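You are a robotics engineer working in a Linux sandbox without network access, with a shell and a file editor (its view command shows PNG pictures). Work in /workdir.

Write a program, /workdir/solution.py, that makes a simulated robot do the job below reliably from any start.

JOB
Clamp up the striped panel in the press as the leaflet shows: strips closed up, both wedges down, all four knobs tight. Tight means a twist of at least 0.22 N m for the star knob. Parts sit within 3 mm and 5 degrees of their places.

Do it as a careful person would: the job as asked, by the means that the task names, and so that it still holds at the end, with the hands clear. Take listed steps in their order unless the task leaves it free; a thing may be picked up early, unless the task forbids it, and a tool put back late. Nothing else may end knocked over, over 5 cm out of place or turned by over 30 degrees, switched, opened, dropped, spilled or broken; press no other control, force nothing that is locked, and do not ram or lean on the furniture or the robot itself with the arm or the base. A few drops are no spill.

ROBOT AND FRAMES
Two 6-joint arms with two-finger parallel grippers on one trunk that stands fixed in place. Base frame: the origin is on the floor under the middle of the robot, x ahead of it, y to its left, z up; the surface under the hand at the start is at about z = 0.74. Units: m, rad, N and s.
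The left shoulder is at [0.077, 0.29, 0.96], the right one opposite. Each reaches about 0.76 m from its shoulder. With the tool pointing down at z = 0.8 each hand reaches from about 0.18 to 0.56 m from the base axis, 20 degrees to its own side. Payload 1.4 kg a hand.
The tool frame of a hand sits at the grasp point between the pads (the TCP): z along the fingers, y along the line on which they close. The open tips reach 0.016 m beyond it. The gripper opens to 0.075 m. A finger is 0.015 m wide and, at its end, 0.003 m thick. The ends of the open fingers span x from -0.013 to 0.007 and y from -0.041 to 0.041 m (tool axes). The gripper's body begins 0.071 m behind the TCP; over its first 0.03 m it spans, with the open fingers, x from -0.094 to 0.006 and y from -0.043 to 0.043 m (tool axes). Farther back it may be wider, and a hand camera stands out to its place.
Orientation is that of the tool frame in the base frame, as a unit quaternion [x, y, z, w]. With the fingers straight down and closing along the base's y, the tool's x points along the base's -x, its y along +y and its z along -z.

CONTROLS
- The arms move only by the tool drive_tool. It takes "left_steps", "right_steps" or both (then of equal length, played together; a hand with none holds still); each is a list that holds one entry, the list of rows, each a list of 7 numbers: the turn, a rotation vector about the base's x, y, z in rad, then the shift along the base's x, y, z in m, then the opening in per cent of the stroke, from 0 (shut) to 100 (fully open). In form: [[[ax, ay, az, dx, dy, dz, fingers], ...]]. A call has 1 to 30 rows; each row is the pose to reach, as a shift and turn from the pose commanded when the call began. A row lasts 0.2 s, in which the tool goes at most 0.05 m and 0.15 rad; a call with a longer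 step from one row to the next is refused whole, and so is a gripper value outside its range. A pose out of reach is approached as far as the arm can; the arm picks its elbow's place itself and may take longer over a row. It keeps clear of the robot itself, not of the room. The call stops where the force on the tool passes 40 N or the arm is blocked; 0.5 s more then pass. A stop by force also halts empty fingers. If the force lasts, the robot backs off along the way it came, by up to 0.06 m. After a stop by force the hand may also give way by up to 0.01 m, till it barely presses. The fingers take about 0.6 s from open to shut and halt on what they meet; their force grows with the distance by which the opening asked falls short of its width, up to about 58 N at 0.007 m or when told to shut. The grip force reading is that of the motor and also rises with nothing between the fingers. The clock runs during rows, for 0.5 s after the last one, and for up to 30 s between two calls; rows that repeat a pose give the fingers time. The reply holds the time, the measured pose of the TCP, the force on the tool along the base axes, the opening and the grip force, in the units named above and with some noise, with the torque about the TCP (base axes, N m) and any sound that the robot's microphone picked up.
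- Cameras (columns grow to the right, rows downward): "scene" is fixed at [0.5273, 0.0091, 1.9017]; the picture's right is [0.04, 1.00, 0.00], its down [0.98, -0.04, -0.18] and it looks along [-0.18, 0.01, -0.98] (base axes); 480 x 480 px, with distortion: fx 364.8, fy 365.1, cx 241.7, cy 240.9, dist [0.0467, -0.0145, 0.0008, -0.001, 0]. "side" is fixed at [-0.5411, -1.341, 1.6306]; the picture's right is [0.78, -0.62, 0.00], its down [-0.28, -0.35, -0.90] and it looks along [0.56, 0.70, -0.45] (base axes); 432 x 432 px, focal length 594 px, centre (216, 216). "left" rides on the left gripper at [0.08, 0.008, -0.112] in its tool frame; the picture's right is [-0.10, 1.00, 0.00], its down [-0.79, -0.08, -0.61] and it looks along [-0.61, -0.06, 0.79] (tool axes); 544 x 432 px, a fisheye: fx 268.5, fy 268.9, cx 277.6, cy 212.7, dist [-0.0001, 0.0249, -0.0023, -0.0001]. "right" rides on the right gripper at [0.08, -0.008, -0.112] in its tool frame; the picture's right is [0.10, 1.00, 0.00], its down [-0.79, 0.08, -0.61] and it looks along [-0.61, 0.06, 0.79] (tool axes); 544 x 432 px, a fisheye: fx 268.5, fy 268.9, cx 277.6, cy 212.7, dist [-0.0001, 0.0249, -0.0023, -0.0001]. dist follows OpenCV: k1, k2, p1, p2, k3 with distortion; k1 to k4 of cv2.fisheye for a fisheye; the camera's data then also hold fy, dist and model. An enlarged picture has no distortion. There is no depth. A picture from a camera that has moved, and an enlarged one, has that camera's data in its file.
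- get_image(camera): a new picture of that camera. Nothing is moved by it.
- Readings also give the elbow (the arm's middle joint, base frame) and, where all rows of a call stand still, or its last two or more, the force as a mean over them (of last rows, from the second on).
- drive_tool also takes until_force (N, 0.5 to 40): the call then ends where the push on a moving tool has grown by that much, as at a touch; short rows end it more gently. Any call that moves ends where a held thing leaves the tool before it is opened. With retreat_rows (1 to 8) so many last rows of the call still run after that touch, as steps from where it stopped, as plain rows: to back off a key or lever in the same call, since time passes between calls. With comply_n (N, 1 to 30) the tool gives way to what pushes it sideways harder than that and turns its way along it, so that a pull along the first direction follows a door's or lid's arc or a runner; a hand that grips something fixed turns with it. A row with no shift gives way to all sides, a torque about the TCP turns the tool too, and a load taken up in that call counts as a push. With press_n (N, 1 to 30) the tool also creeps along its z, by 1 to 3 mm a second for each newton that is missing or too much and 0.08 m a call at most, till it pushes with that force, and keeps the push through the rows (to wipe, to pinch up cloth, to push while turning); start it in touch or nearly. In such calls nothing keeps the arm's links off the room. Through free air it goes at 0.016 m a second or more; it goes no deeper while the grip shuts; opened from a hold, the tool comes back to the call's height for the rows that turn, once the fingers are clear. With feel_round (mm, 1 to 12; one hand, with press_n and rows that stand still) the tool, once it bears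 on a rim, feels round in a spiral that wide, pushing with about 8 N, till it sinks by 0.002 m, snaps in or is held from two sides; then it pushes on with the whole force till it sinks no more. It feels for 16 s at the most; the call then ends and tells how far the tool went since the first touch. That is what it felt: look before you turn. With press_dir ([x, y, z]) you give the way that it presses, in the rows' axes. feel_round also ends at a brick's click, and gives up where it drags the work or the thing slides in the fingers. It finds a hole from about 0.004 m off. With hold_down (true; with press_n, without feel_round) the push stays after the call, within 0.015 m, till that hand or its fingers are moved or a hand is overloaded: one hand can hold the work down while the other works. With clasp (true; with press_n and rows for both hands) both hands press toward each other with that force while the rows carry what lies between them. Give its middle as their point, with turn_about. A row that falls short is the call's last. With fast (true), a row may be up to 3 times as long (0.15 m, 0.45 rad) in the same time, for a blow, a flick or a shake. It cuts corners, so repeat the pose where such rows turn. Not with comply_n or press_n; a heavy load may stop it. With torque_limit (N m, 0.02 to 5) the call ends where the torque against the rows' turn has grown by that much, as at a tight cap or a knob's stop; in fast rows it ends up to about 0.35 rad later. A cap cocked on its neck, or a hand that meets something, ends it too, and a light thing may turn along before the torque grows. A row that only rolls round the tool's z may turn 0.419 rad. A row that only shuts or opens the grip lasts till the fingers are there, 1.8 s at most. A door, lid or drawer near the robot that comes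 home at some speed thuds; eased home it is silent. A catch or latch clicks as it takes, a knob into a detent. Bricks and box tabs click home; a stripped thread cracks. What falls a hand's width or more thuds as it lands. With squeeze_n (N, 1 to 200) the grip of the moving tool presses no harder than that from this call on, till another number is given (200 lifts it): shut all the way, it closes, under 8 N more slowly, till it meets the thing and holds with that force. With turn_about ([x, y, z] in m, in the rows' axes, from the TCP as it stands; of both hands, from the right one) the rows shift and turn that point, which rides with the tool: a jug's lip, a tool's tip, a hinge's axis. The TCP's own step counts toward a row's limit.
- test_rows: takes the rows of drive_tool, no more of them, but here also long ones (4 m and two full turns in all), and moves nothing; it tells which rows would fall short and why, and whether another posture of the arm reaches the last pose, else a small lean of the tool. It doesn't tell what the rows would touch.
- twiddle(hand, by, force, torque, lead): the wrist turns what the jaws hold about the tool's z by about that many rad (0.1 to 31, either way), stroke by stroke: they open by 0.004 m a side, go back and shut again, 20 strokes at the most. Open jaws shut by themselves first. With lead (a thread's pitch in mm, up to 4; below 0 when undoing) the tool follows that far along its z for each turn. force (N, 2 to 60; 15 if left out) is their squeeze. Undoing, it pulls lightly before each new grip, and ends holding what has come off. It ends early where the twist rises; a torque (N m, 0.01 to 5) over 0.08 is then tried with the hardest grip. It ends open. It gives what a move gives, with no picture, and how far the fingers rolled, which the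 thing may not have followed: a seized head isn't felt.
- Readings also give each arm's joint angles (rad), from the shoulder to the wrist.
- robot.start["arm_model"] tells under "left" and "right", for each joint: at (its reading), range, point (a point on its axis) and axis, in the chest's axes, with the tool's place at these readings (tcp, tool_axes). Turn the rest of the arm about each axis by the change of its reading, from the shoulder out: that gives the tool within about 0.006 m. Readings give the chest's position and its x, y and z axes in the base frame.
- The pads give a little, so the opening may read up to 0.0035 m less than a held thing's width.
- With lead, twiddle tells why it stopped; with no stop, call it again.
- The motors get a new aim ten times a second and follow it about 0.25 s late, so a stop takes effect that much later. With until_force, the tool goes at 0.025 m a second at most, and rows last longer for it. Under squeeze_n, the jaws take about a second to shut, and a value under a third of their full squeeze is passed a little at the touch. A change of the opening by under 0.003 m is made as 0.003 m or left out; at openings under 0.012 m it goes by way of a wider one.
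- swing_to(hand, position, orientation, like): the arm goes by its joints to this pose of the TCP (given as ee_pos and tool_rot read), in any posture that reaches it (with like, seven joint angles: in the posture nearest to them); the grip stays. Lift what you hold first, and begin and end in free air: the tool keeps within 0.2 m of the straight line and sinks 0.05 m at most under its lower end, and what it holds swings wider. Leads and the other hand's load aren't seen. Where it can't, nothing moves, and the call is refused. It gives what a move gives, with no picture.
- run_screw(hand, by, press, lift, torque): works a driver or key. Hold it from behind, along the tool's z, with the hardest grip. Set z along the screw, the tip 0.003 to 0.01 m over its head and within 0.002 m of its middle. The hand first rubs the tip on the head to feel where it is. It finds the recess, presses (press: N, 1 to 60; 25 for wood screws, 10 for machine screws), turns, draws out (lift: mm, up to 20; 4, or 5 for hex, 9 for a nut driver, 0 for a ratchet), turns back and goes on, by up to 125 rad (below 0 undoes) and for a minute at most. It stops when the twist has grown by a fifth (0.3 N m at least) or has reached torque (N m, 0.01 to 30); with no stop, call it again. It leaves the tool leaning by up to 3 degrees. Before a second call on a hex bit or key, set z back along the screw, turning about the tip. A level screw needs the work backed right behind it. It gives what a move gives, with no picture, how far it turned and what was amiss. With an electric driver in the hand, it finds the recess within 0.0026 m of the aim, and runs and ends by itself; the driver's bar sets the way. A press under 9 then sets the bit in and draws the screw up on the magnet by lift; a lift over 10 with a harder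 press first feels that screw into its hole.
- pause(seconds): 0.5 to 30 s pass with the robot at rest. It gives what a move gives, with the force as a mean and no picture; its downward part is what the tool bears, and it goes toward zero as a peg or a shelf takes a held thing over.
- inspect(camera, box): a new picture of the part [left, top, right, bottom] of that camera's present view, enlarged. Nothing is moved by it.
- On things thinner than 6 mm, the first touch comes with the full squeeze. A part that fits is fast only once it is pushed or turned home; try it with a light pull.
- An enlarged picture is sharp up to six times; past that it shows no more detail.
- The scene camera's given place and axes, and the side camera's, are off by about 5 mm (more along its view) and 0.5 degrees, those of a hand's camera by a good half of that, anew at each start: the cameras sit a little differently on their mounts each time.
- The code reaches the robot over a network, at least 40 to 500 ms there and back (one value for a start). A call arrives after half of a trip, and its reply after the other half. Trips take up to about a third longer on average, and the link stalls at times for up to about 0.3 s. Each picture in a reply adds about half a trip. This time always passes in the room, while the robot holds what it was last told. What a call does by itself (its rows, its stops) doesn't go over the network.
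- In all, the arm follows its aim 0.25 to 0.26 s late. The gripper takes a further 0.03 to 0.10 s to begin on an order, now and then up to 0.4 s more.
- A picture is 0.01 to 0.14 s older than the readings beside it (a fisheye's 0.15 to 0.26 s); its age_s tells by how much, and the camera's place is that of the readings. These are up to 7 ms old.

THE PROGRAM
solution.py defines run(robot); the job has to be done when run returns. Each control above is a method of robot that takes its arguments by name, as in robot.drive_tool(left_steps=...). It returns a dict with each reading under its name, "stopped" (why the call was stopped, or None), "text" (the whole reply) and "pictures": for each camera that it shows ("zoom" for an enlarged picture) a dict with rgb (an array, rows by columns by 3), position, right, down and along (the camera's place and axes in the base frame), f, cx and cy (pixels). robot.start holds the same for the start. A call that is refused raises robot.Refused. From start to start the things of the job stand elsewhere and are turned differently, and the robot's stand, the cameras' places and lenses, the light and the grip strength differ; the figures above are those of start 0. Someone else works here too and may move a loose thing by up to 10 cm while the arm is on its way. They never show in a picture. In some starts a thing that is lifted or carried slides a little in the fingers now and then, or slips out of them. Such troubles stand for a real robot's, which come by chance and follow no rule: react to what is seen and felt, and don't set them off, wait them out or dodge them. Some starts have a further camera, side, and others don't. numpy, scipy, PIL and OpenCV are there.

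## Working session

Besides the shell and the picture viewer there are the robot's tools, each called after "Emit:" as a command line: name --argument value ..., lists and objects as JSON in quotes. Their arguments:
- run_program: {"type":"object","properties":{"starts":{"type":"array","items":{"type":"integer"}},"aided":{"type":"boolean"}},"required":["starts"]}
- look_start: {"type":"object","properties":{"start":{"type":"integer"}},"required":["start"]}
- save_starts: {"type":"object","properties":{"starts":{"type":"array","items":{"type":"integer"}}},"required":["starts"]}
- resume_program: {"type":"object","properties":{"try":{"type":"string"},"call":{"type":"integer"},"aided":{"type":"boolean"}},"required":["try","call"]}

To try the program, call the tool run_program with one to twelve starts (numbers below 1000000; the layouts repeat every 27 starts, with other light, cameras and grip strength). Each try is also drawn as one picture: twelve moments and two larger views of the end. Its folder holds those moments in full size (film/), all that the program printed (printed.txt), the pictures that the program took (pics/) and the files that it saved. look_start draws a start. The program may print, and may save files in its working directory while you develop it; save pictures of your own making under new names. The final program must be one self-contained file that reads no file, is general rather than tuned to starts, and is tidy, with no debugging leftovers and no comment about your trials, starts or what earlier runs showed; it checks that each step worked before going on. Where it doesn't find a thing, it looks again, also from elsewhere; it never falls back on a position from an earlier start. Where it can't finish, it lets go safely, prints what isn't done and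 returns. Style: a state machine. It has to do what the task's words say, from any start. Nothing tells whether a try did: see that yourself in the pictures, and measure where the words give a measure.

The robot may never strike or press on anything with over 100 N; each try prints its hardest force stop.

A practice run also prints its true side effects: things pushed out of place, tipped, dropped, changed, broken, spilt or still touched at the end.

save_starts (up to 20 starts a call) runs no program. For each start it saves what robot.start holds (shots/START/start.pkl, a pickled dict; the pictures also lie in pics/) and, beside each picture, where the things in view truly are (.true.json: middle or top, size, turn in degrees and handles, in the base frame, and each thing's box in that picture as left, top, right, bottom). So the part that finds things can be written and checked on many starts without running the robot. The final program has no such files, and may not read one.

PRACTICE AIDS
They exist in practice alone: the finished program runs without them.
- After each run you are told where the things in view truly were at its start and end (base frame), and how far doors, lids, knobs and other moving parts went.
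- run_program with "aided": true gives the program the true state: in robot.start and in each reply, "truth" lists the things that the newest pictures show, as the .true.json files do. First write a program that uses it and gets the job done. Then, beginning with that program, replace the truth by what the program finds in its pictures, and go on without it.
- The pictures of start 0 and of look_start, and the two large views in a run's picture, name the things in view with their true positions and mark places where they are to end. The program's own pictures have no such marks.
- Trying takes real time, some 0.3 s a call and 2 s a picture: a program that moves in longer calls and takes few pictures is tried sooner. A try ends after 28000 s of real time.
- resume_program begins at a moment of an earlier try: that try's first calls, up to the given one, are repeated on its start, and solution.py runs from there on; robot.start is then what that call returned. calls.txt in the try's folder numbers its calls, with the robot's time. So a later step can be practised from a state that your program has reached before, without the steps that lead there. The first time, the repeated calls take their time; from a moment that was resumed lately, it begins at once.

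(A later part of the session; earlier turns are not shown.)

Emit:
run_program --starts '[504,505,506]' --aided false

```text
start 504: the program ran to its end; ended at 2323 s after 1311 calls; force stops 0; side effects: none; picture: runs/092_start504/film.png
truly, at the start (base frame, m): wide ash strip middle [0.425, 0.396, 0.749], turned 0.0 degrees; narrow walnut strip middle [0.533, 0.476, 0.749], turned -161.0 degrees; narrow ash strip middle [0.431, -0.095, 0.749], turned -3.0 degrees; wide walnut strip middle [0.419, -0.163, 0.749], turned 3.0 degrees; narrow ash strip middle [0.466, 0.331, 0.749], turned 8.0 degrees; narrow walnut strip middle [0.438, 0.266, 0.749], turned -2.0 degrees; wide ash strip middle [0.422, 0.5, 0.749], turned -168.0 degrees; press wedge middle [0.624, 0.104, 0.763], turned -133.0 degrees; oak clamping bar middle [0.253, -0.091, 0.75], turned 1.0 degrees; press wedge middle [0.738, -0.155, 0.763], turned 47.0 degrees; oak clamping bar middle [0.545, -0.409, 0.75], turned -96.0 degrees; star knob middle [0.334, -0.443, 0.751], turned 43.0 degrees; star knob middle [0.414, -0.331, 0.751], turned 69.0 degrees; star knob middle [0.644, -0.093, 0.751], turned 82.0 degrees; star knob middle [0.626, -0.155, 0.751], turned -6.0 degrees; model divider middle [0.345, -0.523, 0.8], turned -90.0 degrees
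truly, at the end (base frame, m): wide ash strip middle [0.555, 0.079, 0.781], turned -90.0 degrees; narrow walnut strip middle [0.427, 0.08, 0.781], turned 90.0 degrees; narrow ash strip middle [0.45, 0.079, 0.781], turned -90.0 degrees; wide walnut strip middle [0.477, 0.08, 0.781], turned 90.0 degrees; narrow ash strip middle [0.504, 0.08, 0.781], turned -90.0 degrees; narrow walnut strip middle [0.527, 0.08, 0.781], turned -90.0 degrees; wide ash strip middle [0.399, 0.081, 0.781], turned 90.0 degrees; press wedge middle [0.367, -0.021, 0.786], turned -90.0 degrees; oak clamping bar middle [0.466, 0.025, 0.8], turned 90.0 degrees; press wedge middle [0.367, 0.18, 0.785], turned -90.0 degrees; oak clamping bar middle [0.466, 0.136, 0.8], turned -90.0 degrees; star knob middle [0.586, 0.025, 0.821], turned 70.0 degrees; star knob middle [0.344, 0.025, 0.821], turned 78.0 degrees; star knob middle [0.344, 0.135, 0.821], turned 39.0 degrees; star knob middle [0.586, 0.135, 0.821], turned -32.0 degrees; model divider middle [0.345, -0.523, 0.8], turned -90.0 degrees
recovering: the left arm stopped: stopped in row 5 (left hand): the held thing left the tool; the commanded pose is now the measured one
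done: strips closed up, wedges down, knobs tight at 0.49, 0.49, 0.76, 0.58 N m

start 505: the program ran to its end; ended at 2354 s after 1335 calls; force stops 0; side effects: none; picture: runs/092_start505/film.png
truly, at the start (base frame, m): wide ash strip middle [0.448, 0.239, 0.749], turned 3.0 degrees; narrow walnut strip middle [0.633, 0.31, 0.749], turned 2.0 degrees; narrow ash strip middle [0.471, -0.25, 0.749], turned 3.0 degrees; wide walnut strip middle [0.494, -0.316, 0.749], turned -1.0 degrees; narrow ash strip middle [0.482, 0.185, 0.749], turned 0.0 degrees; narrow walnut strip middle [0.516, 0.12, 0.749], turned -2.0 degrees; wide ash strip middle [0.42, 0.389, 0.749], turned -174.0 degrees; press wedge middle [0.587, -0.564, 0.763], turned 39.0 degrees; oak clamping bar middle [0.455, -0.388, 0.75], turned -84.0 degrees; press wedge middle [0.63, -0.26, 0.763], turned 14.0 degrees; oak clamping bar middle [0.501, -0.452, 0.75], turned -88.0 degrees; star knob middle [0.428, -0.572, 0.751], turned 99.0 degrees; star knob middle [0.352, -0.583, 0.751], turned 164.0 degrees; star knob middle [0.502, -0.549, 0.751], turned 69.0 degrees; star knob middle [0.757, -0.318, 0.751], turned 64.0 degrees; model divider middle [0.395, -0.673, 0.8], turned -90.0 degrees
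truly, at the end (base frame, m): wide ash strip middle [0.604, -0.07, 0.781], turned -90.0 degrees; narrow walnut strip middle [0.476, -0.069, 0.781], turned -90.0 degrees; narrow ash strip middle [0.553, -0.07, 0.781], turned 90.0 degrees; wide walnut strip middle [0.526, -0.071, 0.781], turned 90.0 degrees; narrow ash strip middle [0.499, -0.069, 0.781], turned -90.0 degrees; narrow walnut strip middle [0.576, -0.07, 0.781], turned -90.0 degrees; wide ash strip middle [0.448, -0.069, 0.781], turned 90.0 degrees; press wedge middle [0.417, -0.17, 0.787], turned -90.0 degrees; oak clamping bar middle [0.516, -0.125, 0.8], turned -90.0 degrees; press wedge middle [0.417, 0.03, 0.786], turned -90.0 degrees; oak clamping bar middle [0.515, -0.015, 0.8], turned -90.0 degrees; star knob middle [0.636, -0.125, 0.821], turned 82.0 degrees; star knob middle [0.636, -0.015, 0.821], turned -170.0 degrees; star knob middle [0.394, -0.125, 0.821], turned 116.0 degrees; star knob middle [0.394, -0.015, 0.821], turned 8.0 degrees; model divider middle [0.395, -0.673, 0.8], turned -90.0 degrees
done: strips closed up, wedges down, knobs tight at 0.60, 0.53, 1.27, 0.57 N m

start 506: the program ran to its end; ended at 2738 s after 1285 calls; force stops 0; side effects: none; picture: runs/092_start506/film.png
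truly, at the start (base frame, m): wide ash strip middle [0.454, 0.29, 0.749], turned -3.0 degrees; narrow walnut strip middle [0.403, 0.368, 0.749], turned -9.0 degrees; narrow ash strip middle [0.476, -0.201, 0.749], turned -1.0 degrees; wide walnut strip middle [0.458, -0.277, 0.749], turned -4.0 degrees; narrow ash strip middle [0.505, 0.229, 0.749], turned 1.0 degrees; narrow walnut strip middle [0.437, 0.165, 0.749], turned -4.0 degrees; wide ash strip middle [0.425, 0.421, 0.749], turned 179.0 degrees; press wedge middle [0.341, -0.152, 0.763], turned -168.0 degrees; oak clamping bar middle [0.53, -0.342, 0.75], turned -88.0 degrees; press wedge middle [0.691, -0.182, 0.763], turned -49.0 degrees; oak clamping bar middle [0.493, -0.401, 0.75], turned -92.0 degrees; star knob middle [0.636, -0.498, 0.751], turned -113.0 degrees; star knob middle [0.304, -0.338, 0.751], turned 177.0 degrees; star knob middle [0.385, -0.529, 0.751], turned -146.0 degrees; star knob middle [0.569, -0.509, 0.751], turned 47.0 degrees; model divider middle [0.395, -0.623, 0.8], turned -90.0 degrees
truly, at the end (base frame, m): wide ash strip middle [0.604, -0.02, 0.781], turned -90.0 degrees; narrow walnut strip middle [0.476, -0.02, 0.781], turned -90.0 degrees; narrow ash strip middle [0.553, -0.02, 0.781], turned 90.0 degrees; wide walnut strip middle [0.526, -0.02, 0.781], turned 90.0 degrees; narrow ash strip middle [0.499, -0.02, 0.781], turned -90.0 degrees; narrow walnut strip middle [0.576, -0.02, 0.781], turned -90.0 degrees; wide ash strip middle [0.448, -0.021, 0.781], turned 90.0 degrees; press wedge middle [0.417, -0.12, 0.786], turned -90.0 degrees; oak clamping bar middle [0.516, -0.075, 0.8], turned -90.0 degrees; press wedge middle [0.417, 0.08, 0.786], turned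 -90.0 degrees; oak clamping bar middle [0.515, 0.036, 0.8], turned -90.0 degrees; star knob middle [0.636, 0.035, 0.821], turned -145.0 degrees; star knob middle [0.394, -0.075, 0.821], turned 163.0 degrees; star knob middle [0.394, 0.035, 0.821], turned 134.0 degrees; star knob middle [0.636, -0.075, 0.821], turned -10.0 degrees; model divider middle [0.395, -0.623, 0.8], turned -90.0 degrees
done: strips closed up, wedges down, knobs tight at 0.46, 0.45, 0.65, 0.47 N m
```

View /workdir/runs/092_start504/film.png

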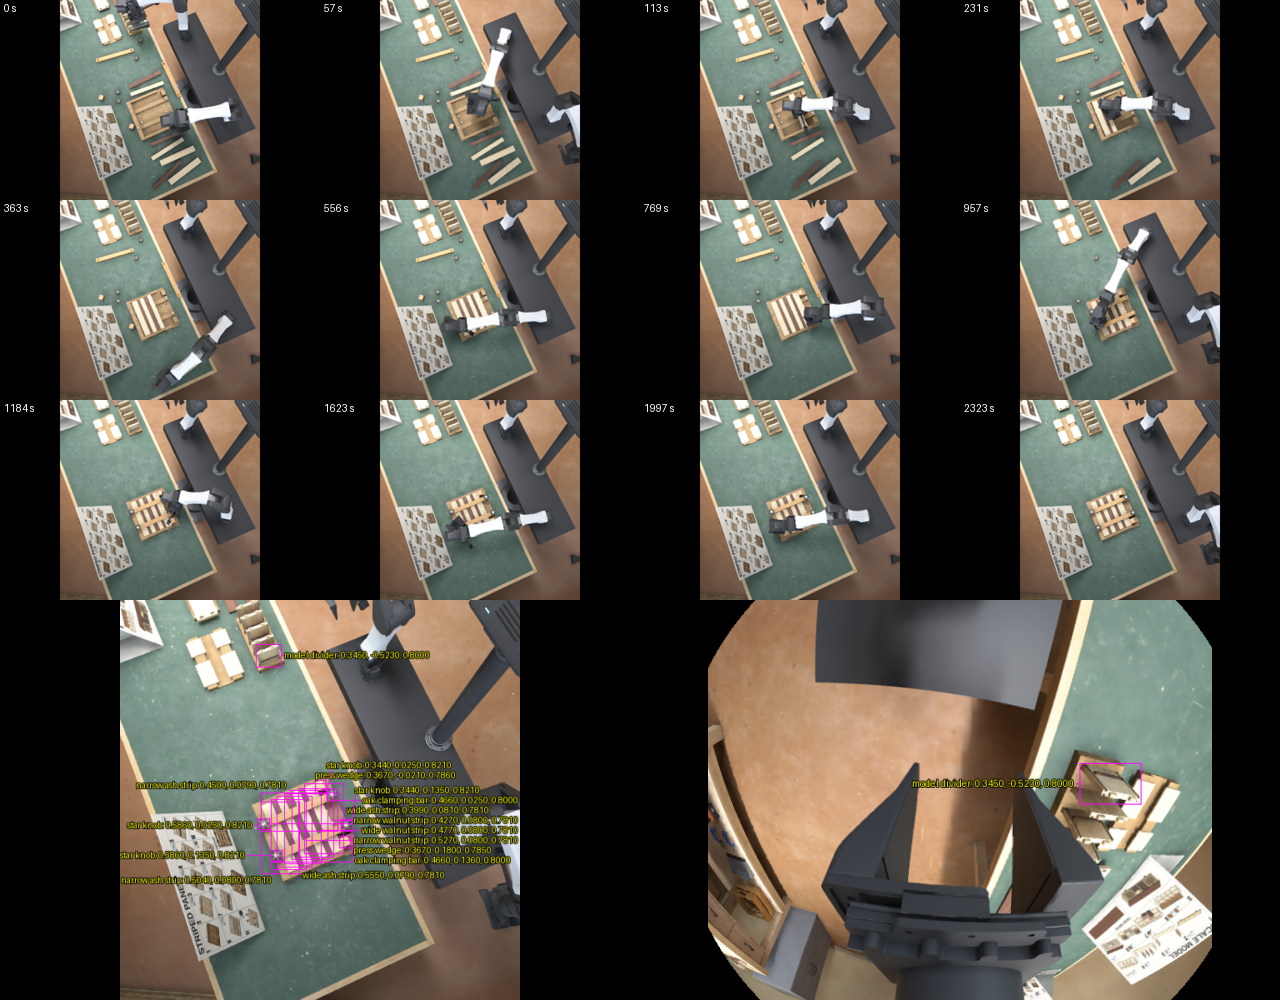

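```bash
cd /workdir && for d in runs/090_start* runs/091_start* runs/092_start*; do echo "== $d"; cut -c1-170 $d/printed.txt; done
```

```text
== runs/090_start480
recovering: the left arm stopped: stopped in row 8 (left hand): the held thing left the tool; the commanded pose is now the measured one
recovering: the narrow ash is not where it was expected
recovering: a strip does not close up
recovering: a press has been moved
done: strips closed up, wedges down, knobs tight at 0.56, 0.40, 0.71, 0.61 N m
== runs/090_start481
recovering: the left arm stopped: stopped in row 3 (left hand): the held thing left the tool; the commanded pose is now the measured one
recovering: the left arm stopped: stopped in row 5 (left hand): the held thing left the tool; the commanded pose is now the measured one
recovering: the left arm stopped: stopped in row 3 (left hand): the held thing left the tool; the commanded pose is now the measured one
recovering: the left arm stopped: stopped in row 5 (left hand): the held thing left the tool; the commanded pose is now the measured one
done: strips closed up, wedges down, knobs tight at 0.58, 0.47, 0.88, 0.48 N m
== runs/090_start482
done: strips closed up, wedges down, knobs tight at 0.79, 0.96, 1.12, 0.67 N m
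== runs/090_start483
recovering: a knob has been moved
done: strips closed up, wedges down, knobs tight at 0.69, 0.91, 0.86, 0.60 N m
== runs/090_start484
recovering: a narrow ash has been moved
recovering: the right arm stopped: stopped in row 13 (right hand): the held thing left the tool; the commanded pose is now the measured one
done: strips closed up, wedges down, knobs tight at 0.48, 0.56, 0.57, 0.58 N m
== runs/090_start485
done: strips closed up, wedges down, knobs tight at 0.59, 0.41, 0.72, 0.73 N m
== runs/090_start486
done: strips closed up, wedges down, knobs tight at 0.57, 0.60, 0.73, 0.60 N m
== runs/090_start487
done: strips closed up, wedges down, knobs tight at 0.43, 0.63, 0.73, 0.58 N m
== runs/090_start488
recovering: a wide ash has been moved
done: strips closed up, wedges down, knobs tight at 0.71, 0.56, 0.81, 0.64 N m
== runs/090_start489
recovering: the right arm stopped: stopped in row 3 (right hand): the held thing left the tool; the commanded pose is now the measured one
recovering: the fingers missed the wedge
done: strips closed up, wedges down, knobs tight at 0.63, 0.47, 0.92, 0.64 N m
== runs/090_start490
done: strips closed up, wedges down, knobs tight at 0.89, 0.60, 0.68, 0.61 N m
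== runs/090_start491
recovering: no clear way for the right arm
recovering: a knob has been moved
done: strips closed up, wedges down, knobs tight at 0.56, 0.67, 0.59, 0.91 N m
== runs/091_start492
done: strips closed up, wedges down, knobs tight at 0.52, 0.69, 0.69, 0.60 N m
== runs/091_start493
recovering: a wide walnut has been moved
done: strips closed up, wedges down, knobs tight at 0.66, 0.52, 0.85, 0.38 N m
== runs/091_start494
done: strips closed up, wedges down, knobs tight at 0.54, 0.41, 0.82, 0.68 N m
== runs/091_start495
recovering: the fingers do not get down beside the knob
done: strips closed up, wedges down, knobs tight at 0.47, 0.57, 0.76, 0.63 N m
== runs/091_start496
done: strips closed up, wedges down, knobs tight at 0.57, 0.45, 0.98, 0.57 N m
== runs/091_start497
recovering: the narrow ash is not where it was expected
recovering: the knob is not seen in the fingers
recovering: the right arm stopped: stopped in row 1 (right hand): the force on the tool passed its limit at 40 N (the readings are from after the stop); the commanded pos
done: strips closed up, wedges down, knobs tight at 0.47, 0.56, 0.99, 0.58 N m
== runs/091_start498
done: strips closed up, wedges down, knobs tight at 0.86, 0.62, 1.06, 0.69 N m
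== runs/091_start499
done: strips closed up, wedges down, knobs tight at 0.57, 0.54, 0.78, 0.45 N m
== runs/091_start500
recovering: the left arm stopped: stopped in row 4 (left hand): the held thing left the tool; the commanded pose is now the measured one
recovering: the narrow walnut is not seen in the fingers
recovering: a wide walnut has been moved
recovering: the fingers missed a knob
done: strips closed up, wedges down, knobs tight at 0.51, 0.59, 0.46, 0.58 N m
== runs/091_start501
done: strips closed up, wedges down, knobs tight at 0.64, 0.68, 0.82, 0.57 N m
== runs/091_start502
recovering: the knob is not where it was expected
done: strips closed up, wedges down, knobs tight at 0.46, 0.39, 0.74, 0.64 N m
== runs/091_start503
recovering: a narrow ash has been moved
done: strips closed up, wedges down, knobs tight at 0.56, 0.68, 1.06, 0.56 N m
== runs/092_start504
recovering: the left arm stopped: stopped in row 5 (left hand): the held thing left the tool; the commanded pose is now the measured one
done: strips closed up, wedges down, knobs tight at 0.49, 0.49, 0.76, 0.58 N m
== runs/092_start505
done: strips closed up, wedges down, knobs tight at 0.60, 0.53, 1.27, 0.57 N m
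== runs/092_start506
done: strips closed up, wedges down, knobs tight at 0.46, 0.45, 0.65, 0.47 N m
```

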